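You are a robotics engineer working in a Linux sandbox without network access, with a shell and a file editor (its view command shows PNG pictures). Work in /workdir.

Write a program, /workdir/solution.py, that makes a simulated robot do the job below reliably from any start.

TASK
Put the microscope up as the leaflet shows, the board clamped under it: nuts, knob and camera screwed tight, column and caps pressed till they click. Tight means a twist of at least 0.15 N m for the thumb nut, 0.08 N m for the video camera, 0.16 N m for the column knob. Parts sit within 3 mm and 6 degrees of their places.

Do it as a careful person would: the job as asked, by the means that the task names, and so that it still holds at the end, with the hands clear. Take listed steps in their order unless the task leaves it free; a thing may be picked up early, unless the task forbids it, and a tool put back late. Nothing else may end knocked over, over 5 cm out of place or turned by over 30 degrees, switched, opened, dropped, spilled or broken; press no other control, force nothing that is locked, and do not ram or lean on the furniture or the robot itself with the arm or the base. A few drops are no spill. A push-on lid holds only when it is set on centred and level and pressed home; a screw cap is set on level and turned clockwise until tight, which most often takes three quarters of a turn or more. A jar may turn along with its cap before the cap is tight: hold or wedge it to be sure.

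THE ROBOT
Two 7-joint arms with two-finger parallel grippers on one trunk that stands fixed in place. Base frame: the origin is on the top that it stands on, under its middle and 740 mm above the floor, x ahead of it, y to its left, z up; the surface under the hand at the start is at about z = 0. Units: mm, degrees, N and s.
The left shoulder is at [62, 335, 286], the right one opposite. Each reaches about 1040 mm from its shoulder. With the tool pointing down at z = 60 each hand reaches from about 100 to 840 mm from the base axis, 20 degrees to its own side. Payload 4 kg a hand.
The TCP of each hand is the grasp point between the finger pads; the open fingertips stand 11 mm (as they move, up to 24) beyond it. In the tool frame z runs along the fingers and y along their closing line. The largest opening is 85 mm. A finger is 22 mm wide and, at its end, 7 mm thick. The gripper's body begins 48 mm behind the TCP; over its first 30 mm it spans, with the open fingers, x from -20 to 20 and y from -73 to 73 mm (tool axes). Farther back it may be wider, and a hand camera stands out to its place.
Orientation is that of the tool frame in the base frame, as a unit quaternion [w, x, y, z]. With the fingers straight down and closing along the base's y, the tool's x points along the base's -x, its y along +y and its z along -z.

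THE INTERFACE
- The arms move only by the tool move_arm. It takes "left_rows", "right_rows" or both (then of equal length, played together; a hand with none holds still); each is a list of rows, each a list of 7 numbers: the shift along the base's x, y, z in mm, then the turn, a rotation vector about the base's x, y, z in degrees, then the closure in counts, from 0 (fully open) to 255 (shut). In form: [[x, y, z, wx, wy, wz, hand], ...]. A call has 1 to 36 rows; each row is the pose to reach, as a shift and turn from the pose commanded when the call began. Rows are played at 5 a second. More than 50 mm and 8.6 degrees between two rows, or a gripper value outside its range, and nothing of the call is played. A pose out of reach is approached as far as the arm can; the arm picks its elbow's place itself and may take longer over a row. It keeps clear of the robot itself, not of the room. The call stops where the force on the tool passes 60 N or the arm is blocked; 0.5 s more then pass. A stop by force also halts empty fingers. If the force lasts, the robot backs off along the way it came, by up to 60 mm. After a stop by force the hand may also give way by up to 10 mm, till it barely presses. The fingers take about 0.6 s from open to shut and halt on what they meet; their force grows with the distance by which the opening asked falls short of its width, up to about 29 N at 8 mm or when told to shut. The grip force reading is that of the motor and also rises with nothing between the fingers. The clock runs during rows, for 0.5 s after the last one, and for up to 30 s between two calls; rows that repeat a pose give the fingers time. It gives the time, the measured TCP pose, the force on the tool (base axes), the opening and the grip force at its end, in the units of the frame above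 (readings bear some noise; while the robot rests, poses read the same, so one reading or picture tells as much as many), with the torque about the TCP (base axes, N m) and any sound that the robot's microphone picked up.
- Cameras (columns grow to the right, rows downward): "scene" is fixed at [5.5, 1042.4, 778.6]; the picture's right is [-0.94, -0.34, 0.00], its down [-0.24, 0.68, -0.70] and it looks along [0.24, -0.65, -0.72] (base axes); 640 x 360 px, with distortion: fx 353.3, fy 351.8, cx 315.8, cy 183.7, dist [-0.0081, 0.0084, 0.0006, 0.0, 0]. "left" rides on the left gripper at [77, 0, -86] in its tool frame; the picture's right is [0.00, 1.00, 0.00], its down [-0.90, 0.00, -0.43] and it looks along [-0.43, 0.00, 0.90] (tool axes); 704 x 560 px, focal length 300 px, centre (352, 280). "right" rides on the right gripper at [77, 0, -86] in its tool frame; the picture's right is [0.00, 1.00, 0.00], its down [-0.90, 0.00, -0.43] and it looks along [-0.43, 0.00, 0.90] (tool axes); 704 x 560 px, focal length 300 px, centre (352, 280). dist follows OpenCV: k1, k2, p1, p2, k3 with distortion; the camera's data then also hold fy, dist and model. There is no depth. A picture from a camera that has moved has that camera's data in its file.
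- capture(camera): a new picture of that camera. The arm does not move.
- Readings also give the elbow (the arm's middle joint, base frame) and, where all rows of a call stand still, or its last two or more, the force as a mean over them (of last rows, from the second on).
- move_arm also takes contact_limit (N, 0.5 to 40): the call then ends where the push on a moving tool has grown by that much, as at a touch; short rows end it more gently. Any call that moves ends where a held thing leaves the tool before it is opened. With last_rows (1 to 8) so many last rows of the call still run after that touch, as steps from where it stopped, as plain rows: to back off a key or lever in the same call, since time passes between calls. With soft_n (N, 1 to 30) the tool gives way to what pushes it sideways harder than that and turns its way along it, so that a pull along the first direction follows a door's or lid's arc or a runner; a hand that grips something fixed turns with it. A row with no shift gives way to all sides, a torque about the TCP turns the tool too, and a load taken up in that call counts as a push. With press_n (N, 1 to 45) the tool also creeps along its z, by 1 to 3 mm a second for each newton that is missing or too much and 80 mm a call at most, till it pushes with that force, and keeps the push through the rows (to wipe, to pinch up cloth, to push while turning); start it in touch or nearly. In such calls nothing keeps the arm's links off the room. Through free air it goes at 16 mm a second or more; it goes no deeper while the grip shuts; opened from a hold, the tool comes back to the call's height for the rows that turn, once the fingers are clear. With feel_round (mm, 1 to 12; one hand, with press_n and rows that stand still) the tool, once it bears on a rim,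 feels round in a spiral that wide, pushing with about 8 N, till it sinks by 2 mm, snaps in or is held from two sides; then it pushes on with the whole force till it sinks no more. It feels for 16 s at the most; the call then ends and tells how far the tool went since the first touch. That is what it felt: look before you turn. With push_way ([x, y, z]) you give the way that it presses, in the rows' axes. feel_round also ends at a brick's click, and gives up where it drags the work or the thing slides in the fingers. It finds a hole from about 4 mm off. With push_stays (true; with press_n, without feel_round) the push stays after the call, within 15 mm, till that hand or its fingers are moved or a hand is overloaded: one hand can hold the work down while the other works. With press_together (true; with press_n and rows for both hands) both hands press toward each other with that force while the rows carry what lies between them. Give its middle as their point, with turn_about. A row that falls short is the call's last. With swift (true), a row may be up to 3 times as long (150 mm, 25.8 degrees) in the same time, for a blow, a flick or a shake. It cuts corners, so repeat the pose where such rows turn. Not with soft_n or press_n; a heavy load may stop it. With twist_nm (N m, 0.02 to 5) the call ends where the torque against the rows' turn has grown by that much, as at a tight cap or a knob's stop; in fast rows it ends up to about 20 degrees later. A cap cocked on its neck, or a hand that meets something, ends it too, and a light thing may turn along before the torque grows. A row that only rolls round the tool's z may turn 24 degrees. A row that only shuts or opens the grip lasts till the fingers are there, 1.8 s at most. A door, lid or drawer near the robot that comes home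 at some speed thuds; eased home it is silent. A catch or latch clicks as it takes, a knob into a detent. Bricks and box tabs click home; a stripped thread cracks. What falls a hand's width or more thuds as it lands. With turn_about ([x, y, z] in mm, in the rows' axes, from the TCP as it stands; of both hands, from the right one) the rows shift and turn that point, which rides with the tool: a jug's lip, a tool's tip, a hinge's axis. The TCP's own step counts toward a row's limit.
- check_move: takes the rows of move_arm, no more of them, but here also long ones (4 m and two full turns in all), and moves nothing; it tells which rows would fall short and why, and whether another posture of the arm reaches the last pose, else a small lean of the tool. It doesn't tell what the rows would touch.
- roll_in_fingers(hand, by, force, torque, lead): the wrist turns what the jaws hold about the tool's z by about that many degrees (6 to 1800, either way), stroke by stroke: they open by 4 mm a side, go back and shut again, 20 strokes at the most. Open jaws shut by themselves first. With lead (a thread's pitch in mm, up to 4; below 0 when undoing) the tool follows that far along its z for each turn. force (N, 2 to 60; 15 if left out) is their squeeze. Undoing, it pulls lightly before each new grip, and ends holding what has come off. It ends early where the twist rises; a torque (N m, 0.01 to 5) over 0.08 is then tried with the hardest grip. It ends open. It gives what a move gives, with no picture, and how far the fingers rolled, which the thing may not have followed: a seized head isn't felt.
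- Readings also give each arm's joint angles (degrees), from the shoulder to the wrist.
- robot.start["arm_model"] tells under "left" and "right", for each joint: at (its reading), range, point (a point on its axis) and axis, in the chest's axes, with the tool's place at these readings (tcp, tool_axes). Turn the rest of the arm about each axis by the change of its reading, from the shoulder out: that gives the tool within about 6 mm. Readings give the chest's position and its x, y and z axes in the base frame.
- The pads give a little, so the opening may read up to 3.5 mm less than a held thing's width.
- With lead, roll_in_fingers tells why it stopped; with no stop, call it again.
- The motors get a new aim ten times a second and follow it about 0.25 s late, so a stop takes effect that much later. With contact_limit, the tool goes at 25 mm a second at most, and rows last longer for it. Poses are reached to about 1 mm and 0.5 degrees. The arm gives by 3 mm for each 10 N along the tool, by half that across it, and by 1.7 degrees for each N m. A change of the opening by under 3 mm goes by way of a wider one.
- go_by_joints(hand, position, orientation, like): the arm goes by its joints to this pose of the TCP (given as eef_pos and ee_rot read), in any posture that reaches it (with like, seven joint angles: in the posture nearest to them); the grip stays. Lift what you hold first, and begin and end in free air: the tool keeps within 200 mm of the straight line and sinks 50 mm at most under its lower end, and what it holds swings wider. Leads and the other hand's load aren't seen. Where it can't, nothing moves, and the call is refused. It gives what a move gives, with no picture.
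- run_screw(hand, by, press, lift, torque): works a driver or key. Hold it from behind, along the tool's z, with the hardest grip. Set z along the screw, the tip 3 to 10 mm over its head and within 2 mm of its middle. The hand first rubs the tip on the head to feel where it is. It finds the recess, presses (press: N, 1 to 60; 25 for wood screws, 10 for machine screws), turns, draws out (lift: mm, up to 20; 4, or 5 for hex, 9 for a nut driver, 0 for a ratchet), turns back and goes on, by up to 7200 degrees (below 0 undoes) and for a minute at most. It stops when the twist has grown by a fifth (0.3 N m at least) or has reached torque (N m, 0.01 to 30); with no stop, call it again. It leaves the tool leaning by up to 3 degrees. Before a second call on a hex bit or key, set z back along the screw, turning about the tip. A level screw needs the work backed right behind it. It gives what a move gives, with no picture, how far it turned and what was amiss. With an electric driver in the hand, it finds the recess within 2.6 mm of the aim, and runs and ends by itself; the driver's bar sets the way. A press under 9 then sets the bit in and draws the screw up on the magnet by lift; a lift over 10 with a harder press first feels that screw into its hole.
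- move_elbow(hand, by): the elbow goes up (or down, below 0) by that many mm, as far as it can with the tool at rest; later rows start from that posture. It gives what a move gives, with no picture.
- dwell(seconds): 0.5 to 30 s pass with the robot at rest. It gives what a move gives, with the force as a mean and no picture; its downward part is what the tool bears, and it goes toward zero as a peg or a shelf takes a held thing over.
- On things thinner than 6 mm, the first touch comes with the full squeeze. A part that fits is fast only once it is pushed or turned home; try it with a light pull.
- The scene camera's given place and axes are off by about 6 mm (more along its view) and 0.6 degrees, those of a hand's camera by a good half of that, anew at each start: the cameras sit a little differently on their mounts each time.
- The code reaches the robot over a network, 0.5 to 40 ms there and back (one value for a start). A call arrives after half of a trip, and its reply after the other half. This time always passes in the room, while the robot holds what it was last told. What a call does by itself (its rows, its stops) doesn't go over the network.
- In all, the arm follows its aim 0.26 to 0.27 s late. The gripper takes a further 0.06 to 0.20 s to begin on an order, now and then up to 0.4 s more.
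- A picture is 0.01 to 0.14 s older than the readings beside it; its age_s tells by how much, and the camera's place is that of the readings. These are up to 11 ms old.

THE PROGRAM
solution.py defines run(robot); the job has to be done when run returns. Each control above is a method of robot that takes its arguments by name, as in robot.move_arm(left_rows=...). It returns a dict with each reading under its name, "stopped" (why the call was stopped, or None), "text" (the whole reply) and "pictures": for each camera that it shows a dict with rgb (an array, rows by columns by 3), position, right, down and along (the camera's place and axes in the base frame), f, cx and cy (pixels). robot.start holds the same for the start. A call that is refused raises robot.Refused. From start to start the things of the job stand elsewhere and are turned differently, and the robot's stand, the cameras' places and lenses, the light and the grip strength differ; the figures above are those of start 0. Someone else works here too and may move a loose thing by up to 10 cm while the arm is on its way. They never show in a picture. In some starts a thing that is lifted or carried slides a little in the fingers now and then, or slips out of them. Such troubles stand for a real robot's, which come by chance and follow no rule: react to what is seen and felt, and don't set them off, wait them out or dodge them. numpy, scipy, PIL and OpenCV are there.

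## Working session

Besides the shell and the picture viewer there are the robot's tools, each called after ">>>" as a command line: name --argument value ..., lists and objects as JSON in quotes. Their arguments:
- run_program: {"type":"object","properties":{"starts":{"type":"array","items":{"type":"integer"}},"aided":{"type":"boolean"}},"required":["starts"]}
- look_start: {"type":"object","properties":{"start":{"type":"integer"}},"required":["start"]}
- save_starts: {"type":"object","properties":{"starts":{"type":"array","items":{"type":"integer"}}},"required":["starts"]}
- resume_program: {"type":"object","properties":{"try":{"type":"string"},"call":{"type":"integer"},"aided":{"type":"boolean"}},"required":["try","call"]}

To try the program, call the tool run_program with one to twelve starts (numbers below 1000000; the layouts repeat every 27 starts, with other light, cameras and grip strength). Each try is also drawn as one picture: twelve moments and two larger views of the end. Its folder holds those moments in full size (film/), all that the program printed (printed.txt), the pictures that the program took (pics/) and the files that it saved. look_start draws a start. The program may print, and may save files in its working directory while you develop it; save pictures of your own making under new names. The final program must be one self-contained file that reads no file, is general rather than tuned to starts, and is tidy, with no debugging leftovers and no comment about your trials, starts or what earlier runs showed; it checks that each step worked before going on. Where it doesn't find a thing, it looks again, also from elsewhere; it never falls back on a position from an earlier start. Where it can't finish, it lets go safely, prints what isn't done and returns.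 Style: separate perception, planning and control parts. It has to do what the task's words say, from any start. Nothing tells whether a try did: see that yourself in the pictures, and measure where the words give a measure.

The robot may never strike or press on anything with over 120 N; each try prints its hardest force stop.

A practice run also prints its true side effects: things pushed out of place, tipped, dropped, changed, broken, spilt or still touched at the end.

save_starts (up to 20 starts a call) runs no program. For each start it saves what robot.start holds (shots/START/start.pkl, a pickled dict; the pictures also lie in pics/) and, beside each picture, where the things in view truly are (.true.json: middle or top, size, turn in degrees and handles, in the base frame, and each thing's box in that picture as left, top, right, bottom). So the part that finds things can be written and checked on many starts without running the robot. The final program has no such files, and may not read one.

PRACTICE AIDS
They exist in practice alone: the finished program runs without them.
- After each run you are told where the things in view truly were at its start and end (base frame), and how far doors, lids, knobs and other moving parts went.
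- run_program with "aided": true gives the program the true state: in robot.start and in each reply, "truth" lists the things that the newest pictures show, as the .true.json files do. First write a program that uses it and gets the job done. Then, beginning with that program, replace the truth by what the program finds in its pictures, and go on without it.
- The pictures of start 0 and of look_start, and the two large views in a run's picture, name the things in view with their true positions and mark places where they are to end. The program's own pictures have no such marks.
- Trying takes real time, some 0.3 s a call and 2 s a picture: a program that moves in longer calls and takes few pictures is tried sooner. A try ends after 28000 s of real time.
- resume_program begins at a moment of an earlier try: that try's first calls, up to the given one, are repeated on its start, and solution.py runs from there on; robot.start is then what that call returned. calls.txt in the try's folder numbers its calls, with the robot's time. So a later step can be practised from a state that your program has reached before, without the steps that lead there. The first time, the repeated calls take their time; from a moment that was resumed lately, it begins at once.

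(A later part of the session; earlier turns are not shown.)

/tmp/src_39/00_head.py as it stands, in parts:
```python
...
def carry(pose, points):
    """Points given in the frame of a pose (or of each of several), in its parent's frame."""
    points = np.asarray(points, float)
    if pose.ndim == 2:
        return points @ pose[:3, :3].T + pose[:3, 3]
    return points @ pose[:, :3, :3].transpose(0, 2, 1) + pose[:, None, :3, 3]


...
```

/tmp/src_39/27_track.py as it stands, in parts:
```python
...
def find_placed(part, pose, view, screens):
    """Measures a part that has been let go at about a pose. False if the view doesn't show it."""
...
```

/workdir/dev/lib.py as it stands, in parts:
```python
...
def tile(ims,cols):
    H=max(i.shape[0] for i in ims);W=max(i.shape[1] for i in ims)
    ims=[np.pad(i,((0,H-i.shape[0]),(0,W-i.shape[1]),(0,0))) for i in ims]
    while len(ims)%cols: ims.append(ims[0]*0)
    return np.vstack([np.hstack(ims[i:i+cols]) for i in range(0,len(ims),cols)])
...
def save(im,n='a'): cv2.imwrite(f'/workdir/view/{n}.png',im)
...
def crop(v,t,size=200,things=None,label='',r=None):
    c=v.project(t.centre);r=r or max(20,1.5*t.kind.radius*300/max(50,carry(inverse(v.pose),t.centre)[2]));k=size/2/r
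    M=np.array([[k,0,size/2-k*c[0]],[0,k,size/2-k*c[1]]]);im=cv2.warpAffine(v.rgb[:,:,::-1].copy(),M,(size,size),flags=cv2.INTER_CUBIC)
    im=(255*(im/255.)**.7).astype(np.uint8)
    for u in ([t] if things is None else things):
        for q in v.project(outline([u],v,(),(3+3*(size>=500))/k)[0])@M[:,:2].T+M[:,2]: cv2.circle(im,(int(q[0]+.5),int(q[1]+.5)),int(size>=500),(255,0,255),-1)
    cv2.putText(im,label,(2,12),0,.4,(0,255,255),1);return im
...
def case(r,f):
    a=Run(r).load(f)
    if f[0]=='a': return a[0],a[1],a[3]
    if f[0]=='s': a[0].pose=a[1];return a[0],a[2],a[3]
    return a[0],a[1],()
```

>>> run_program --starts '[558,551,540,563,564,544,545,549,550,555]'

```text
start 558: the program ran to its end; ended at 2157 s after 1137 calls; force stops 0; side effects: none; picture: runs/039_start558/film.png
truly, at the start (base frame, mm): microscope foot middle [307.0, 235.0, 20.0], turned -91.0 degrees; stage plate middle [450.0, 306.0, 6.0], turned -68.0 degrees; logic board middle [316.0, 547.0, 15.0], turned -114.0 degrees; board clamp middle [189.0, 492.0, 5.0], turned 134.0 degrees; column spacer middle [546.0, 551.0, 12.0], turned -34.0 degrees; board clamp middle [117.0, 410.0, 5.0], turned 71.0 degrees; column spacer middle [458.0, 632.0, 12.0], turned -180.0 degrees; ring light middle [128.0, 100.0, 12.0], turned -86.0 degrees; lens arm middle [122.0, -62.0, 15.0], turned -124.0 degrees; zoom lens middle [119.0, -225.0, 38.0], turned 179.0 degrees; screen bracket middle [357.0, 44.0, 10.0], turned -70.0 degrees; small screen middle [471.0, -118.0, 55.0], turned -90.0 degrees; side lamp middle [435.0, 31.0, 8.0], turned -154.0 degrees; side lamp middle [460.0, 142.0, 8.0], turned 44.0 degrees; thumb nut middle [165.0, 275.0, 7.0], turned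 -112.0 degrees; dimmer cap middle [154.0, 339.0, 8.0], turned -157.0 degrees
truly, at the end (base frame, mm): microscope foot middle [308.0, 237.0, 20.0], turned -90.0 degrees; stage plate middle [293.0, 237.0, 20.0], turned 89.0 degrees; logic board middle [293.0, 237.0, 25.0], turned -91.0 degrees; board clamp middle [293.0, 199.0, 27.0], turned -90.0 degrees; column spacer middle [363.0, 236.0, 134.0], turned -90.0 degrees; board clamp middle [293.0, 275.0, 27.0], turned 89.0 degrees; column spacer middle [363.0, 236.0, 56.0], turned -90.0 degrees; ring light middle [320.0, 237.0, 80.0], turned -90.0 degrees; lens arm middle [323.0, 236.0, 106.0], turned -90.0 degrees; zoom lens middle [293.0, 237.0, 111.0], turned -171.0 degrees; screen bracket middle [362.0, 187.0, 155.0], turned -90.0 degrees; small screen middle [362.0, 147.0, 195.0], turned -90.0 degrees; side lamp middle [293.0, 306.0, 51.0], turned 90.0 degrees; side lamp middle [292.0, 168.0, 51.0], turned -90.0 degrees; thumb nut middle [293.0, 279.0, 38.0], turned -74.0 degrees; dimmer cap middle [250.0, 165.0, 22.0], turned -113.0 degrees
The microscope is put up. END t 2157 cpu 175 mb 299

start 551: the program ran to its end; ended at 2628 s after 1449 calls; force stops 0; side effects: none; picture: runs/039_start551/film.png
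truly, at the start (base frame, mm): microscope foot middle [285.0, -80.0, 20.0], turned -90.0 degrees; stage plate middle [360.0, 405.0, 6.0], turned -89.0 degrees; logic board middle [348.0, 295.0, 15.0], turned -92.0 degrees; board clamp middle [475.0, -133.0, 5.0], turned 89.0 degrees; column spacer middle [535.0, 230.0, 12.0], turned -44.0 degrees; board clamp middle [398.0, 2.0, 5.0], turned -167.0 degrees; column spacer middle [453.0, -15.0, 12.0], turned 74.0 degrees; ring light middle [54.0, -151.0, 12.0], turned -140.0 degrees; lens arm middle [205.0, -395.0, 15.0], turned 98.0 degrees; zoom lens middle [249.0, -492.0, 38.0], turned 171.0 degrees; screen bracket middle [390.0, -334.0, 10.0], turned -88.0 degrees; small screen middle [474.0, -408.0, 55.0], turned -89.0 degrees; side lamp middle [402.0, -140.0, 8.0], turned 69.0 degrees; side lamp middle [190.0, -228.0, 8.0], turned 87.0 degrees; thumb nut middle [319.0, 223.0, 7.0], turned 79.0 degrees; dimmer cap middle [157.0, -175.0, 8.0], turned 133.0 degrees
truly, at the end (base frame, mm): microscope foot middle [283.0, -81.0, 20.0], turned -90.0 degrees; stage plate middle [268.0, -82.0, 20.0], turned 90.0 degrees; logic board middle [268.0, -82.0, 25.0], turned -90.0 degrees; board clamp middle [268.0, -43.0, 27.0], turned 90.0 degrees; column spacer middle [338.0, -81.0, 56.0], turned 90.0 degrees; board clamp middle [268.0, -120.0, 27.0], turned -90.0 degrees; column spacer middle [338.0, -81.0, 134.0], turned 90.0 degrees; ring light middle [296.0, -81.0, 79.0], turned -90.0 degrees; lens arm middle [299.0, -81.0, 106.0], turned -90.0 degrees; zoom lens middle [268.0, -82.0, 111.0], turned -126.0 degrees; screen bracket middle [338.0, -130.0, 155.0], turned -90.0 degrees; small screen middle [337.0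, -171.0, 195.0], turned -90.0 degrees; side lamp middle [269.0, -12.0, 51.0], turned 90.0 degrees; side lamp middle [268.0, -150.0, 51.0], turned -90.0 degrees; thumb nut middle [268.0, -39.0, 38.0], turned -147.0 degrees; dimmer cap middle [227.0, -9.0, 22.0], turned 129.0 degrees
The microscope is put up. END t 2628 cpu 294 mb 299

start 540: the program ran to its end; ended at 2408 s after 1346 calls; force stops 0; side effects: none; picture: runs/039_start540/film.png
truly, at the start (base frame, mm): microscope foot middle [308.0, 325.0, 20.0], turned -88.0 degrees; stage plate middle [462.0, 434.0, 6.0], turned -79.0 degrees; logic board middle [310.0, 616.0, 15.0], turned -103.0 degrees; board clamp middle [106.0, 454.0, 5.0], turned 111.0 degrees; column spacer middle [365.0, 513.0, 12.0], turned -51.0 degrees; board clamp middle [243.0, 482.0, 5.0], turned -58.0 degrees; column spacer middle [152.0, 667.0, 12.0], turned 135.0 degrees; ring light middle [285.0, 141.0, 12.0], turned 22.0 degrees; lens arm middle [154.0, -110.0, 15.0], turned -70.0 degrees; zoom lens middle [178.0, 191.0, 38.0], turned -157.0 degrees; screen bracket middle [406.0, 66.0, 10.0], turned -96.0 degrees; small screen middle [472.0, -19.0, 55.0], turned -90.0 degrees; side lamp middle [246.0, 0.0, 8.0], turned 6.0 degrees; side lamp middle [548.0, 32.0, 8.0], turned 25.0 degrees; thumb nut middle [236.0, 783.0, 7.0], turned -12.0 degrees; dimmer cap middle [153.0, 279.0, 8.0], turned 154.0 degrees
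truly, at the end (base frame, mm): microscope foot middle [309.0, 326.0, 20.0], turned -88.0 degrees; stage plate middle [294.0, 325.0, 20.0], turned 92.0 degrees; logic board middle [294.0, 325.0, 25.0], turned -88.0 degrees; board clamp middle [296.0, 286.0, 27.0], turned -89.0 degrees; column spacer middle [364.0, 327.0, 134.0], turned 92.0 degrees; board clamp middle [293.0, 363.0, 27.0], turned 92.0 degrees; column spacer middle [364.0, 328.0, 56.0], turned -88.0 degrees; ring light middle [322.0, 326.0, 79.0], turned -88.0 degrees; lens arm middle [325.0, 326.0, 106.0], turned -88.0 degrees; zoom lens middle [294.0, 326.0, 111.0], turned 165.0 degrees; screen bracket middle [365.0, 278.0, 155.0], turned -88.0 degrees; small screen middle [366.0, 237.0, 195.0], turned -88.0 degrees; side lamp middle [296.0, 256.0, 51.0], turned -88.0 degrees; side lamp middle [292.0, 394.0, 51.0], turned 92.0 degrees; thumb nut middle [295.0, 283.0, 38.0], turned -152.0 degrees; dimmer cap middle [254.0, 252.0, 22.0], turned -108.0 degrees
The microscope is put up. END t 2408 cpu 190 mb 296

start 563: the program ran to its end; ended at 2557 s after 1403 calls; force stops 0; side effects: none; picture: runs/039_start563/film.png
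truly, at the start (base frame, mm): microscope foot middle [251.0, 432.0, 20.0], turned -169.0 degrees; stage plate middle [179.0, 608.0, 6.0], turned 79.0 degrees; logic board middle [270.0, 702.0, 15.0], turned -95.0 degrees; board clamp middle [249.0, 904.0, 5.0], turned -166.0 degrees; column spacer middle [167.0, 747.0, 12.0], turned 159.0 degrees; board clamp middle [353.0, 899.0, 5.0], turned -119.0 degrees; column spacer middle [53.0, 797.0, 12.0], turned -74.0 degrees; ring light middle [180.0, 280.0, 12.0], turned -92.0 degrees; lens arm middle [250.0, 192.0, 15.0], turned -90.0 degrees; zoom lens middle [231.0, 124.0, 38.0], turned 176.0 degrees; screen bracket middle [337.0, 226.0, 10.0], turned -88.0 degrees; small screen middle [416.0, 152.0, 55.0], turned -93.0 degrees; side lamp middle [66.0, 165.0, 9.0], turned 71.0 degrees; side lamp middle [431.0, 503.0, 8.0], turned 50.0 degrees; thumb nut middle [388.0, 605.0, 7.0], turned -74.0 degrees; dimmer cap middle [3.0, 638.0, 8.0], turned -167.0 degrees
truly, at the end (base frame, mm): microscope foot middle [266.0, 435.0, 20.0], turned -170.0 degrees; stage plate middle [264.0, 450.0, 20.0], turned 11.0 degrees; board clamp middle [225.0, 443.0, 27.0], turned -169.0 degrees; column spacer middle [276.0, 381.0, 56.0], turned -170.0 degrees; ring light middle [268.0, 423.0, 79.0], turned -170.0 degrees; lens arm middle [269.0, 420.0, 106.0], turned -170.0 degrees; zoom lens middle [264.0, 450.0, 111.0], turned -90.0 degrees; screen bracket middle [227.0, 373.0, 155.0], turned -170.0 degrees; small screen middle [187.0, 366.0, 195.0], turned -170.0 degrees; side lamp middle [195.0, 438.0, 51.0], turned -170.0 degrees; side lamp middle [332.0, 462.0, 51.0], turned 10.0 degrees; thumb nut middle [305.0, 457.0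, 38.0], turned -107.0 degrees; dimmer cap middle [185.0, 479.0, 22.0], turned 109.0 degrees; thumb nut middle [222.0, 443.0, 38.0], turned -42.0 degrees; dimmer cap middle [327.0, 504.0, 22.0], turned -13.0 degrees; video camera middle [264.0, 451.0, 165.0], turned 172.0 degrees
The microscope is put up. END t 2557 cpu 214 mb 287

start 564: the program ran to its end; ended at 2252 s after 1170 calls; force stops 0; side effects: none; picture: runs/039_start564/film.png
truly, at the start (base frame, mm): microscope foot middle [285.0, 420.0, 20.0], turned -90.0 degrees; stage plate middle [118.0, 538.0, 6.0], turned 80.0 degrees; logic board middle [179.0, 785.0, 15.0], turned -80.0 degrees; board clamp middle [188.0, 596.0, 5.0], turned -1.0 degrees; column spacer middle [348.0, 584.0, 12.0], turned 61.0 degrees; board clamp middle [342.0, 884.0, 5.0], turned 45.0 degrees; column spacer middle [541.0, 819.0, 12.0], turned -112.0 degrees; ring light middle [155.0, 210.0, 12.0], turned -80.0 degrees; lens arm middle [276.0, 20.0, 15.0], turned 101.0 degrees; zoom lens middle [159.0, 354.0, 38.0], turned 160.0 degrees; screen bracket middle [333.0, 237.0, 10.0], turned 4.0 degrees; small screen middle [477.0, 90.0, 55.0], turned -90.0 degrees; side lamp middle [507.0, 109.0, 13.0], turned -167.0 degrees; side lamp middle [557.0, 135.0, 8.0], turned 175.0 degrees; thumb nut middle [537.0, 692.0, 7.0], turned 154.0 degrees; dimmer cap middle [359.0, 778.0, 8.0], turned 167.0 degrees
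truly, at the end (base frame, mm): microscope foot middle [287.0, 420.0, 20.0], turned -90.0 degrees; stage plate middle [272.0, 420.0, 20.0], turned 90.0 degrees; logic board middle [272.0, 421.0, 25.0], turned -90.0 degrees; board clamp middle [272.0, 459.0, 27.0], turned 90.0 degrees; column spacer middle [342.0, 420.0, 56.0], turned 90.0 degrees; board clamp middle [272.0, 382.0, 27.0], turned -90.0 degrees; column spacer middle [341.0, 420.0, 134.0], turned -90.0 degrees; ring light middle [299.0, 420.0, 79.0], turned -90.0 degrees; lens arm middle [302.0, 420.0, 106.0], turned -90.0 degrees; zoom lens middle [271.0, 421.0, 111.0], turned 113.0 degrees; screen bracket middle [341.0, 371.0, 155.0], turned -90.0 degrees; small screen middle [341.0, 330.0, 195.0], turned -90.0 degrees; side lamp middle [271.0, 351.0, 51.0], turned -90.0 degrees; side lamp middle [272.0, 489.0, 51.0], turned 90.0 degrees; thumb nut middle [272.0, 462.0, 38.0], turned 130.0 degrees; dimmer cap middle [229.0, 348.0, 22.0], turned 116.0 degrees
The microscope is put up. END t 2252 cpu 309 mb 314

start 544: the program ran to its end; ended at 2082 s after 1151 calls; force stops 0; side effects: none; picture: runs/039_start544/film.png
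truly, at the start (base frame, mm): microscope foot middle [391.0, 355.0, 20.0], turned 95.0 degrees; stage plate middle [202.0, 271.0, 6.0], turned 127.0 degrees; logic board middle [213.0, 590.0, 15.0], turned -112.0 degrees; board clamp middle [240.0, 393.0, 5.0], turned 113.0 degrees; column spacer middle [353.0, 554.0, 12.0], turned 41.0 degrees; board clamp middle [579.0, 575.0, 5.0], turned 108.0 degrees; column spacer middle [150.0, 380.0, 12.0], turned 123.0 degrees; ring light middle [259.0, 131.0, 12.0], turned 90.0 degrees; lens arm middle [381.0, 175.0, 15.0], turned 157.0 degrees; zoom lens middle [554.0, 50.0, 38.0], turned -14.0 degrees; screen bracket middle [464.0, -115.0, 10.0], turned 177.0 degrees; small screen middle [477.0, -10.0, 55.0], turned -90.0 degrees; side lamp middle [39.0, 108.0, 8.0], turned -109.0 degrees; side lamp middle [435.0, 63.0, 10.0], turned 33.0 degrees; thumb nut middle [337.0, 682.0, 7.0], turned -41.0 degrees; dimmer cap middle [78.0, 649.0, 8.0], turned 33.0 degrees
truly, at the end (base frame, mm): microscope foot middle [391.0, 356.0, 20.0], turned 95.0 degrees; stage plate middle [406.0, 357.0, 20.0], turned 95.0 degrees; logic board middle [407.0, 357.0, 25.0], turned 95.0 degrees; column spacer middle [336.0, 351.0, 56.0], turned -85.0 degrees; board clamp middle [403.0, 395.0, 27.0], turned 94.0 degrees; ring light middle [378.0, 355.0, 79.0], turned 95.0 degrees; lens arm middle [375.0, 355.0, 106.0], turned 95.0 degrees; zoom lens middle [406.0, 358.0, 111.0], turned 49.0 degrees; screen bracket middle [332.0, 400.0, 155.0], turned 95.0 degrees; small screen middle [329.0, 441.0, 195.0], turned 95.0 degrees; side lamp middle [400.0, 426.0, 51.0], turned 95.0 degrees; thumb nut middle [402.0, 399.0, 38.0], turned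 -109.0 degrees; dimmer cap middle [442.0, 432.0, 22.0], turned 75.0 degrees; video camera middle [407.0, 358.0, 165.0], turned -4.0 degrees; column knob middle [336.0, 351.0, 179.0], turned 152.0 degrees
The microscope is put up. END t 2082 cpu 142 mb 308

start 545: the program ran to its end; ended at 2560 s after 1297 calls; force stops 0; side effects: none; picture: runs/039_start545/film.png
truly, at the start (base frame, mm): microscope foot middle [178.0, 144.0, 20.0], turned 162.0 degrees; stage plate middle [237.0, 324.0, 6.0], turned -3.0 degrees; logic board middle [254.0, 421.0, 15.0], turned -108.0 degrees; board clamp middle [342.0, 399.0, 5.0], turned 93.0 degrees; column spacer middle [393.0, 331.0, 12.0], turned 120.0 degrees; board clamp middle [160.0, 418.0, 5.0], turned 156.0 degrees; column spacer middle [250.0, 564.0, 12.0], turned -90.0 degrees; ring light middle [407.0, 101.0, 12.0], turned -166.0 degrees; lens arm middle [130.0, -58.0, 15.0], turned -115.0 degrees; zoom lens middle [259.0, -244.0, 38.0], turned 86.0 degrees; screen bracket middle [547.0, -258.0, 10.0], turned -38.0 degrees; small screen middle [427.0, -263.0, 55.0], turned -94.0 degrees; side lamp middle [245.0, -45.0, 8.0], turned 40.0 degrees; side lamp middle [196.0, -162.0, 8.0], turned 114.0 degrees; thumb nut middle [292.0, 498.0, 7.0], turned -151.0 degrees; dimmer cap middle [409.0, 440.0, 8.0], turned -32.0 degrees
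truly, at the end (base frame, mm): microscope foot middle [176.0, 134.0, 20.0], turned 157.0 degrees; stage plate middle [182.0, 149.0, 20.0], turned 157.0 degrees; logic board middle [182.0, 149.0, 25.0], turned 157.0 degrees; board clamp middle [146.0, 163.0, 27.0], turned 157.0 degrees; column spacer middle [155.0, 83.0, 56.0], turned 158.0 degrees; board clamp middle [218.0, 134.0, 27.0], turned -23.0 degrees; column spacer middle [155.0, 84.0, 134.0], turned 158.0 degrees; ring light middle [171.0, 123.0, 80.0], turned 158.0 degrees; lens arm middle [170.0, 120.0, 106.0], turned 158.0 degrees; zoom lens middle [181.0, 149.0, 111.0], turned 164.0 degrees; screen bracket middle [109.0, 103.0, 155.0], turned 157.0 degrees; small screen middle [73.0, 119.0, 195.0], turned 158.0 degrees; side lamp middle [245.0, 122.0, 51.0], turned -23.0 degrees; side lamp middle [118.0, 175.0, 51.0], turned 157.0 degrees; thumb nut middle [220.0, 132.0, 38.0], turned 131.0 degrees; dimmer cap middle [264.0, 159.0, 22.0], turned -52.0 degrees
The microscope is put up. END t 2560 cpu 304 mb 321

start 549: the program ran to its end; ended at 2442 s after 1269 calls; force stops 0; side effects: none; picture: runs/039_start549/film.png
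truly, at the start (base frame, mm): microscope foot middle [329.0, -138.0, 20.0], turned -45.0 degrees; stage plate middle [105.0, -125.0, 6.0], turned 65.0 degrees; logic board middle [95.0, 69.0, 15.0], turned -52.0 degrees; board clamp middle [16.0, 221.0, 5.0], turned -180.0 degrees; column spacer middle [178.0, -18.0, 12.0], turned -44.0 degrees; board clamp middle [215.0, -188.0, 5.0], turned -69.0 degrees; column spacer middle [313.0, 37.0, 12.0], turned 102.0 degrees; ring light middle [429.0, -274.0, 12.0], turned -73.0 degrees; lens arm middle [437.0, -575.0, 15.0], turned -30.0 degrees; zoom lens middle [348.0, -441.0, 38.0], turned -121.0 degrees; screen bracket middle [536.0, -218.0, 10.0], turned -62.0 degrees; small screen middle [698.0, -236.0, 55.0], turned -45.0 degrees; side lamp middle [461.0, -51.0, 9.0], turned -112.0 degrees; side lamp middle [603.0, -357.0, 8.0], turned 102.0 degrees; thumb nut middle [210.0, 176.0, 7.0], turned -41.0 degrees; dimmer cap middle [58.0, 190.0, 8.0], turned -123.0 degrees
truly, at the end (base frame, mm): microscope foot middle [329.0, -138.0, 20.0], turned -45.0 degrees; stage plate middle [318.0, -148.0, 20.0], turned 135.0 degrees; logic board middle [318.0, -149.0, 25.0], turned -45.0 degrees; board clamp middle [291.0, -121.0, 27.0], turned 135.0 degrees; column spacer middle [368.0, -99.0, 56.0], turned -45.0 degrees; board clamp middle [345.0, -176.0, 27.0], turned -45.0 degrees; column spacer middle [368.0, -99.0, 134.0], turned 135.0 degrees; ring light middle [338.0, -129.0, 79.0], turned -45.0 degrees; lens arm middle [340.0, -127.0, 106.0], turned -45.0 degrees; zoom lens middle [318.0, -148.0, 111.0], turned -171.0 degrees; screen bracket middle [402.0, -134.0, 155.0], turned -45.0 degrees; small screen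 middle [430.0, -162.0, 196.0], turned -45.0 degrees; side lamp middle [270.0, -99.0, 51.0], turned 135.0 degrees; side lamp middle [367.0, -197.0, 51.0], turned -45.0 degrees; thumb nut middle [289.0, -119.0, 38.0], turned -92.0 degrees; dimmer cap middle [238.0, -127.0, 22.0], turned -71.0 degrees
The microscope is put up. END t 2442 cpu 223 mb 262

start 550: the program ran to its end; ended at 2183 s after 1161 calls; force stops 0; side effects: none; picture: runs/039_start550/film.png
truly, at the start (base frame, mm): microscope foot middle [286.0, -91.0, 20.0], turned -100.0 degrees; stage plate middle [266.0, 408.0, 6.0], turned 58.0 degrees; logic board middle [272.0, 238.0, 15.0], turned -75.0 degrees; board clamp middle [132.0, 32.0, 5.0], turned 104.0 degrees; column spacer middle [472.0, 182.0, 12.0], turned -82.0 degrees; board clamp middle [456.0, -23.0, 5.0], turned 27.0 degrees; column spacer middle [397.0, 394.0, 12.0], turned -31.0 degrees; ring light middle [251.0, -269.0, 12.0], turned -98.0 degrees; lens arm middle [299.0, -392.0, 15.0], turned -162.0 degrees; zoom lens middle [170.0, -372.0, 38.0], turned 44.0 degrees; screen bracket middle [126.0, -93.0, 10.0], turned 80.0 degrees; small screen middle [477.0, -410.0, 55.0], turned -90.0 degrees; side lamp middle [444.0, -95.0, 8.0], turned 68.0 degrees; side lamp middle [411.0, -354.0, 8.0], turned -142.0 degrees; thumb nut middle [121.0, 179.0, 7.0], turned 1.0 degrees; dimmer cap middle [280.0, 96.0, 8.0], turned -21.0 degrees
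truly, at the end (base frame, mm): microscope foot middle [285.0, -91.0, 20.0], turned -101.0 degrees; stage plate middle [271.0, -87.0, 20.0], turned -101.0 degrees; logic board middle [271.0, -87.0, 25.0], turned -101.0 degrees; board clamp middle [279.0, -50.0, 27.0], turned 79.0 degrees; column spacer middle [339.0, -101.0, 134.0], turned -101.0 degrees; board clamp middle [264.0, -125.0, 27.0], turned -101.0 degrees; column spacer middle [339.0, -101.0, 56.0], turned 79.0 degrees; ring light middle [297.0, -93.0, 80.0], turned -101.0 degrees; lens arm middle [300.0, -94.0, 106.0], turned -101.0 degrees; zoom lens middle [271.0, -88.0, 111.0], turned -14.0 degrees; screen bracket middle [330.0, -149.0, 155.0], turned -101.0 degrees; small screen middle [322.0, -189.0, 195.0], turned -101.0 degrees; side lamp middle [257.0, -156.0, 51.0], turned -101.0 degrees; side lamp middle [283.0, -20.0, 51.0], turned 79.0 degrees; thumb nut middle [263.0, -129.0, 38.0], turned -21.0 degrees; dimmer cap middle [243.0, -9.0, 22.0], turned -33.0 degrees
The microscope is put up. END t 2183 cpu 172 mb 303

start 555: the program ran to its end; ended at 2181 s after 1204 calls; force stops 0; side effects: none; picture: runs/039_start555/film.png
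truly, at the start (base frame, mm): microscope foot middle [242.0, 350.0, 20.0], turned -64.0 degrees; stage plate middle [445.0, 716.0, 6.0], turned 8.0 degrees; logic board middle [243.0, 541.0, 15.0], turned -71.0 degrees; board clamp middle [269.0, 640.0, 5.0], turned 1.0 degrees; column spacer middle [454.0, 325.0, 12.0], turned 39.0 degrees; board clamp middle [128.0, 509.0, 5.0], turned -104.0 degrees; column spacer middle [259.0, 695.0, 12.0], turned -175.0 degrees; ring light middle [158.0, 61.0, 12.0], turned 178.0 degrees; lens arm middle [161.0, -66.0, 15.0], turned 67.0 degrees; zoom lens middle [184.0, 174.0, 38.0], turned 59.0 degrees; screen bracket middle [371.0, 113.0, 10.0], turned -90.0 degrees; small screen middle [454.0, 29.0, 55.0], turned -88.0 degrees; side lamp middle [440.0, 413.0, 8.0], turned 58.0 degrees; side lamp middle [292.0, 163.0, 9.0], turned -95.0 degrees; thumb nut middle [100.0, 618.0, 7.0], turned -50.0 degrees; dimmer cap middle [392.0, 315.0, 8.0], turned 150.0 degrees
truly, at the end (base frame, mm): microscope foot middle [242.0, 350.0, 20.0], turned -63.0 degrees; stage plate middle [229.0, 342.0, 20.0], turned -63.0 degrees; logic board middle [228.0, 342.0, 25.0], turned -63.0 degrees; board clamp middle [246.0, 309.0, 27.0], turned -62.0 degrees; column spacer middle [291.0, 375.0, 134.0], turned 117.0 degrees; column spacer middle [291.0, 375.0, 56.0], turned 117.0 degrees; ring light middle [253.0, 356.0, 79.0], turned -63.0 degrees; lens arm middle [256.0, 357.0, 106.0], turned -63.0 degrees; zoom lens middle [228.0, 343.0, 111.0], turned 96.0 degrees; screen bracket middle [313.0, 331.0, 155.0], turned -63.0 degrees; small screen middle [331.0, 295.0, 195.0], turned -62.0 degrees; side lamp middle [197.0, 404.0, 51.0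], turned 117.0 degrees; side lamp middle [260.0, 282.0, 51.0], turned -63.0 degrees; thumb nut middle [248.0, 306.0, 38.0], turned -109.0 degrees; dimmer cap middle [224.0, 260.0, 22.0], turned 50.0 degrees; thumb nut middle [209.0, 380.0, 38.0], turned 122.0 degrees
The microscope is put up. END t 2181 cpu 152 mb 295
```

```bash
cd /workdir; cat src/[0-9]*.py > /tmp/final_39.py; ./tr 039; tail -4 /tmp/p_a.txt; cat dev/screws.py | head -30; ls runs/039_start558
```

```text
start540: lower spacer: the part doesn't go into its place|left side lamp: the part lies differently than it was seen|
start544: right thumb nut: the fingers didn't get hold of the part|left thumb nut: the part lies differently than it was seen|
start545: column: the column slipped out of the fingers|lower spacer: the part lies differently than it was seen|left side lamp: the part can't be put in its place as it is held|
start549: 
start550: 
start551: stage plate: the stage plate slipped out of the fingers|left thumb nut: the thumb nut slipped out of the fingers|left thumb nut: the part can't be put in its place as it is held|
start555: 
start558: 
start563: lens arm: the part doesn't sit in its place|3 screen bracket: the part doesn't sit in its place|
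start564: 
2 94s board clamp VIA  r 9.8=2.2+2.0+0.6 w16 tilt -15/-15 1.3s | L23v | L19v | L14v
4 21s L14v | L23hv | L12
5 105s L24v | L15v | L13v
6 62s L23v | L10h | L11
import sys,glob,re
for d in sorted(glob.glob('/workdir/runs/'+sys.argv[1]+'*')):
    out=[];cur=None
    for l in open(d+'/log.txt'):
        if l.startswith('=='): cur=[d.split('_start')[1],l[3:].split(' call')[0]];out.append(cur)
        elif 'lowered' in l: cur.append('low'+l.split(' to ')[1].split()[0])
        elif 'twist=' in l:
            z=float(re.search(r'-> \[(.*?)\]',l).group(1).split()[2]);cur.append('%.0f%s'%(z,'T' if 'TWIST' in l else '' if re.search(r'q3 \S+\s*$',l) else '!'))
    for c in out:
        if re.search(sys.argv[2],c[1]) and len(c)>3: print(*c)
calls.txt
film
film.png
log.txt
pics
printed.txt
rec
solution.py
```

View /workdir/runs/039_start544/film.png

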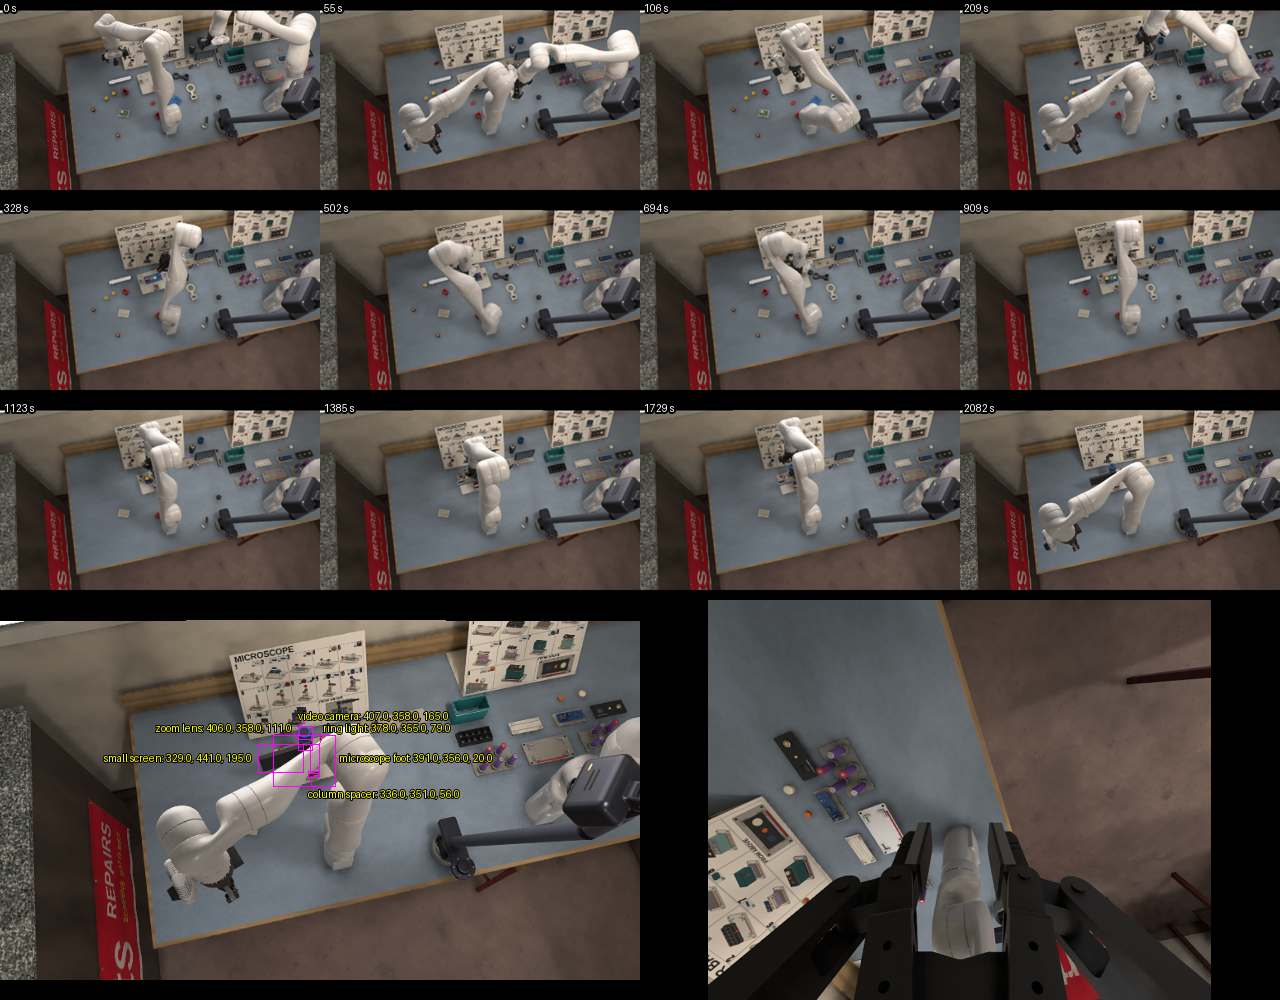

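```bash
cd /workdir; python dev/screws.py 039 . | awk '{printf "%s %s %s n=%d: ", $1,$2,$3,NF; for(i=NF-4;i<=NF;i++) printf "%s ", $i; print ""}'; ./sm 039_start563 "== lens arm" | head -64
```

```text
540 right thumb n=24: 59 59 59 58T 59T 
540 left thumb n=25: 60 61 60 59T 60T 
540 lower spacer n=7: spacer low107.3 low112.8 low112.6 low1.3 
540 column knob n=21: 199 199 198 198T 198T 
540 video camera n=13: 180 178 178 178T 176T 
544 right thumb n=22: 60 59 59 59T 58T 
544 left thumb n=23: 59 60 58 59T 58T 
544 lens arm n=5: 544 lens arm low47.2 low5.2 
544 column knob n=21: 199 198 198 198T 198T 
544 video camera n=13: 178 177 177 177T 178T 
545 right thumb n=22: 60 60 58 58T 59T 
545 left thumb n=22: 60 58 59 58T 59T 
545 column knob n=21: 200 199 199 197T 197T 
545 video camera n=13: 178 179 177 177T 178T 
545 left side n=6: left side lamp low11.7 low-1.1 
549 right thumb n=22: 60 59 59 58T 59T 
549 left thumb n=22: 59 59 59 59T 59T 
549 column knob n=21: 199 199 198 197T 197T 
549 video camera n=13: 177 178 176 178T 177T 
550 right thumb n=22: 60 59 59 59T 59T 
550 left thumb n=22: 59 59 58 58T 58T 
550 column knob n=21: 199 198 198 198T 198T 
550 video camera n=13: 178 175 177 177T 177T 
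551 right thumb n=22: 60 60 58 58T 58T 
551 left thumb n=23: 59 58 59 59T 58T 
551 column knob n=21: 198 199 198 198T 198T 
551 video camera n=13: 178 177 177 177T 177T 
551 right side n=6: right side lamp low5.0 low2.7 
551 left side n=6: left side lamp low5.9 low0.5 
555 right thumb n=22: 60 60 59 58T 59T 
555 left thumb n=29: 60 60 60 60T 60T 
555 column knob n=21: 199 198 198 198T 197T 
555 video camera n=14: 179 177 177 179T 178T 
558 right thumb n=22: 59 59 58 58T 59T 
558 left thumb n=22: 59 59 59 58T 58T 
558 column knob n=21: 199 198 199 198T 198T 
558 video camera n=13: 179 177 176 177T 177T 
563 right thumb n=23: 63 62 62 62T 62T 
563 left thumb n=26: 58 59 58 59T 59T 
563 lower spacer n=5: 563 lower spacer low98.4 low-0.8 
563 lens arm n=5: 563 lens arm low49.5 low0.9 
563 screen bracket n=5: 563 screen bracket low-24.8 low-1.4 
563 column knob n=21: 200 200 199 198T 199T 
563 video camera n=13: 176 176 175 176T 177T 
564 right thumb n=25: 61 60 60 60T 60T 
564 left thumb n=23: 61 61 60 59T 60T 
564 column knob n=21: 199 199 198 198T 198T 
564 video camera n=12: 176 170 176 174T 175T 
== lens arm call 621 t 1129 cpu 77
 PLAN lens arm right cost 5.2 w 36 z [0 -26 -97] tip [0 -2.6 12.3] from [259.2 193.4 10.9] 5s
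 again v63 lens arm True marks 0.82 0.31 0.82 delta [-0.5 -2.2 0 0 0 0.2]
 held v64 lens arm True marks 0.75 0.75 0.75 0.76 delta [-0.2 -0.5 0.5 -0.5 0.1 -1]
 measure v64 foot True marks 0.67 0.19 0.17 delta [-1.9 -2.6 0.1 0 0 -1]
 exact column [0.4 0.1 0 0 0 0]
 lowered lens arm to 49.5 side [-3.3 -0.3]
 held v65 lens arm True marks 0.76 0.76 0.73 0.74 delta [-0.1 0.1 0.6 0.7 0 -0.1]
 measure v65 foot True marks 0.69 0.40 delta [-0.2 -0.3 0 0 0 -0.1]
 exact column [-0.1 0 0 0 0 -0]
 lowered lens arm to 0.9 side [-4.1 -1.3]
 measure v66 foot True marks 0.60 0.16 0.35 delta [0.1 0.2 0 0 0 0.1]
 exact column [0.1 0.4 0 0 0 -0.2]
 sits v66 lens arm True marks 0.68 0.68 0.68 0.73 0.74 delta [-0.7 0.1 0 0.9 6.3 1.5]
lens arm: the part doesn't sit in its place
== lens arm call 679 t 1248 cpu 84
 PLAN lens arm left cost 4.1 w 18 z [0 26 -97] tip [0 -31.8 4.5] from [271.5 413.7 102.7] 1s
 again v67 lens arm True marks 0.79 0.14 delta [3.1 2.2 -1.3 0.3 -4 -1.4]
 held v68 lens arm True marks 0.80 0.80 0.80 0.80 delta [0.4 0.1 0.2 0.2 0.2 -1]
 measure v68 foot True marks 0.68 0.21 delta [1.8 1.3 -0.1 0 0 -0.8]
 exact column [0.9 0.2 0 0 -0.1 0.2]
 lowered lens arm to -2.4 side [-1.1 -0.9]
 measure v69 foot True marks 0.59 0.34 delta [-0.6 -0.2 0 0 0 0.1]
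 exact column [1.7 -0.4 0 0 0 0.4]
 sits v69 lens arm True marks 0.71 0.70 0.71 0.73 0.77 delta [0 0.1 0 0.5 0.3 -0.2]
lens arm: done
== upper spacer call 710 t 1317 cpu 87
 PLAN upper spacer left cost 1.8 w 28 z [-12 0 -99] tip [-1.2 0 6.1] from [53.8 797.2 12] 1s
 again v70 column spacer True marks 0.88 0.87 delta [0.2 0 0 0 0 0.9]
 held v71 column spacer True marks 0.83 0.83 0.83 0.84 delta [0.2 -0.2 -0.8 0.4 -0.7 -0.1]
 measure v71 foot True marks 0.59 0.65 delta [0.8 0.9 0 0 0 0.3]
 exact column [0.3 0.2 0 0 0 -0.1]
 lowered column spacer to 7.3 side [-1.3 0]
 measure v72 foot True marks 0.57 delta [0.1 0.3 0 0 0 0.2]
 exact column [0.6 0 0 0 0 0]
 sits v72 column spacer True marks 0.84 0.84 0.84 0.87 0.74 delta [0.4 0 0 -0.3 -3 0.3]
upper spacer: done
== screen bracket call 752 t 1379 cpu 89
 PLAN screen bracket left cost 3.6 w 28 z [26 0 -97] tip [49.2 0 5] from [338.3 225.8 10] 4s
 again v73 screen bracket True marks 0.77 0.44 0.77 delta [1.1 -0.6 0 0 0 0.1]
 held v74 screen bracket True marks 0.84 0.84 0.84 0.84 delta [0.2 0.7 -1.1 0.1 -0.1 -0.2]
 measure v74 foot True marks 0.52 0.07 0.02 delta [0.2 0.5 0 0 0 -0.4]
 exact column [1.6 -0.1 0 -0.1 0 0.2]
 lowered screen bracket to -4.0 side [-2.4 2.3]
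 measure v75 foot True marks 0.56 0.04 delta [0.1 -0.2 0 0 0 -0.5]
 exact column [1.3 0.3 0 0 0 0.1]
 sits v75 screen bracket True marks 0.65 0.65 0.65 0.65 0.65 delta [-0.4 0.1 0 0.8 3.3 -0.4]
screen bracket: the part doesn't sit in its place
== screen bracket call 779 t 1447 cpu 95
 PLAN screen bracket left cost 2.7 w 28 z [26 0 -97] tip [75.5 0 4.3] from [225.1 372.9 154.7] 1s
 again v76 screen bracket True marks 0.69 0.34 0.62 delta [1.4 -0.6 -0.9 -0.5 -0.1 0.2]
 held v77 screen bracket True marks 0.82 0.82 0.82 0.82 delta [0.1 0.4 0.2 -0.2 0.1 0]
 measure v77 foot True marks 0.52 delta [0.2 0.5 0 0 0 0.3]
 exact column [0.2 -0.2 0 0 -0.1 0]
 lowered screen bracket to -24.8 side [-0.6 0.8]
 held v78 screen bracket True marks 0.13 0.53 0.55 0.53 delta [1.7 -0.6 28.8 -0.2 23.1 0.5]
 held v79 screen bracket True marks 0.08 0.53 0.57 0.54 delta [1.6 -0.3 29.3 0.3 22.6 0.2]
 measure v79 foot True marks 0.54 0.06 0.00 delta [0.6 -0.2 0 0 0 -0.2]
 held v80 screen bracket True marks 0.54 0.54 0.54 0.40 delta [0.1 0 0 0.1 0 -0]
 measure v80 foot True marks 0.45 0.04 delta [-0.3 0.5 0 0 0 -0.8]
 exact column [0.4 -0.2 0 0.1 0 0.2]
 lowered screen bracket to -1.4 side [0.9 -0]
 measure v81 foot True marks 0.63 0.03 delta [-0.2 0 0 0 0 0.6]
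 exact column [0.3 -0.2 0 -0.1 0.2 0.1]
```

```bash
cd /workdir; ./sm 039_start563 "== lens arm" | sed -n 65,100p; cat > /tmp/a.py <<'E'
exec(open('/workdir/dev/lib.py').read())
ims=[]
for n in (66,75,81):
    t,v,sc=case('039_start563','sits%d'%n);p=t.pose;find_placed(t,p,v,sc);print(t.centre-carry(p,t.kind.centre))
    ims.append(crop(v,t,560,label=str(n)))
save(tile(ims,3))
E
python /tmp/a.py; grep -h "sits.*screen bracket" runs/03[4-9]*/log.txt | sed 's/.*delta//' | awk '{printf "%s | ", $0}' | sed 's/  */ /g'
```

```text
 sits v81 screen bracket True marks 0.62 0.65 0.65 0.69 0.56 delta [-0.7 0.1 0 0.5 5.7 -0.3]
screen bracket: the part doesn't sit in its place
== screen bracket call 815 t 1510 cpu 99
 PLAN screen bracket left cost 3.3 w 28 z [12 0 -99] tip [8.5 0 4.5] from [225.7 372.8 152.5] 1s
 again v82 screen bracket True marks 0.59 0.36 delta [3.5 -0.3 -2.3 0.3 -3.1 0.2]
 held v83 screen bracket True marks 0.72 0.72 0.72 0.72 delta [0 0.3 0.3 -0.2 -0.2 0.3]
 measure v83 foot True marks 0.55 0.09 delta [-0.5 -0.8 0 0 0 0.1]
 exact column [1.5 0.1 0 0 -0.1 -0]
 lowered screen bracket to -2.5 side [-3 -0.8]
 measure v84 foot True marks 0.58 0.60 0.05 delta [0.3 0.3 0 0 0 -0]
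 exact column [1.3 0 0 0 0 0.1]
 sits v84 screen bracket True marks 0.57 0.57 0.57 0.57 0.58 delta [-0.4 0 0 -0.4 3.1 -0.1]
screen bracket: the part doesn't sit in its place
== screen bracket call 839 t 1553 cpu 101
 PLAN screen bracket left cost 3.6 w 28 z [12 0 -99] tip [74.1 0 2.9] from [225 372.6 154.9] 1s
 again v85 screen bracket True marks 0.71 0.29 0.71 delta [1 0.3 -0.8 1.3 0.2 -0.2]
 held v86 screen bracket True marks 0.77 0.77 0.77 0.78 delta [0.2 0.5 0.1 -0.3 0.1 0]
 measure v86 foot True marks 0.60 0.08 delta [0.1 -0.5 0 0 0 -0.2]
 exact column [0.7 -0.1 0 0 0 -0.2]
 lowered screen bracket to -3.4 side [-0.8 -0.5]
 measure v87 foot True marks 0.55 0.07 delta [-0.1 0.2 0 0 0 0.5]
 exact column [0.5 -0.1 0 0 -0.2 0]
 sits v87 screen bracket True marks 0.65 0.65 0.65 0.63 0.68 delta [-0.3 0 0 -0.4 2.6 -0.1]
screen bracket: done
== column knob call 868 t 1595 cpu 104
 PLAN column knob left cost 1.5 w 32 z [0 0 -100] tip [0 0 8.4] from [471.4 20.5 14] 0s
 again v88 column knob False marks 0.15 delta [0 0 0 0 0 -0]
 held v89 column knob True marks 0.45 0.53 0.52 0.53 delta [5.3 5.3 1.4 20.6 -19.4 -3.6]
 held v90 column knob True marks 0.52 0.55 0.54 0.59 delta [0 0.1 -0.2 0.2 -0.2 -0]
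 measure v90 foot True marks 0.58 delta [-0.5 0.1 0 0 0 -0.1]
 exact column [1.2 0.1 0 0 -0.1 0]
 lowered column knob to -0.6 side [-1.3 -0.1]
 measure v91 foot True marks 0.60 0.00 delta [0.3 0.4 0 0 0 0.9]
 exact column [0.2 0.1 0 0 0 -0]
 measure v92 foot True marks 0.57 0.13 delta [-1.4 0.3 0 0 0 -0.3]
 exact column [0.6 0 0 0 -0.1 0]
[-1.24 -0.15 -0.54]
[-0.23  0.33 -2.96]
[-0.21  0.22 -4.98]
 [-0.2 0. 0. 0.2 2.1 0.2] | [-0.1 -0. 0. -0.1 1.4 0.5] | [-0.1 0. 0. 0.3 1.1 -0.8] | [-0.1 0.1 -0. 1.1 1.1 -0.5] | [-0.1 0.1 0. 0.7 1. -0.4] | [-0.2 0. 0. 0.2 1.1 -0.5] | [-0.2 0.1 0. 1.3 1.6 0.8] | [-0.2 0.1 0. 0.5 2. -0.1] | [-0.1 -0. 0. -0.1 1.1 0.2] | [-0.1 0.1 0. 0.8 1.2 0.3] | [-0.1 0. 0. 0.6 1.4 -0.5] | [-0.1 0. 0. 0.4 1.2 -0. ] | [-0.1 0.1 0. 0.9 0.7 0.4] | [-0.1 0.1 0. 0.9 1.1 -0.5] | [-0.1 0. 0. 0.3 1.4 -0.6] | [-0.1 0.1 0. 0.9 0.9 0.2] | [-0.1 0. 0. 0.1 1.1 -0.1] | [-0.2 0.1 0. 0.8 1.5 -0.1] | [-0.1 0.1 0. 0.6 1.4 -0. ] | [-0.3 -0. 0. -0.1 2.6 -0.4] | [-0.2 0. 0. 0.1 1.5 -0.2] | [-0.1 0.1 0. 0.5 1.1 -0.1] | [-0.1 0.1 0. 0.6 1.1 -0.1] | [-0.2 0.1 0. 1. 1.5 0.1] | [-0.1 -0. 0. -0.4 0.9 -0.4] | [-0.1 0.1 0. 1.2 0.7 0. ] | [-0.2 0.1 0. 0.7 1.7 -0. ] | [-0.1 0.1 -0. 0.6 0.3 0.1] | [-0.2 0.2 0. 1.4 1.3 -0.2] | [-0.2 0.1 0. 0.5 1.6 0.1] | [-0.3 0.1 0. 1. 1.8 0.4] | [-0.1 0. 0. 0.5 1.3 0.1] | [-0.1 0.1 0. 0.6 1.4 0.2] | [-0.1 0.1 0. 0.8 0.5 0. ] | [-0.1 0.1 0. 0.9 1. 0.2] | [-0.2 0.1 0. 1.2 1.6 -0. ] | [-0.4 0.1 0. 0.8 3.3 -0.4] | [-0.7 0.1 0. 0.5 5.7 -0.3] | [-0.4 -0. 0. -0.4 3.1 -0.1] | [-0.3 -0. 0. -0.4 2.6 -0.1] | [-0.2 0.1 0. 1. 1.4 0.2] | 
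```

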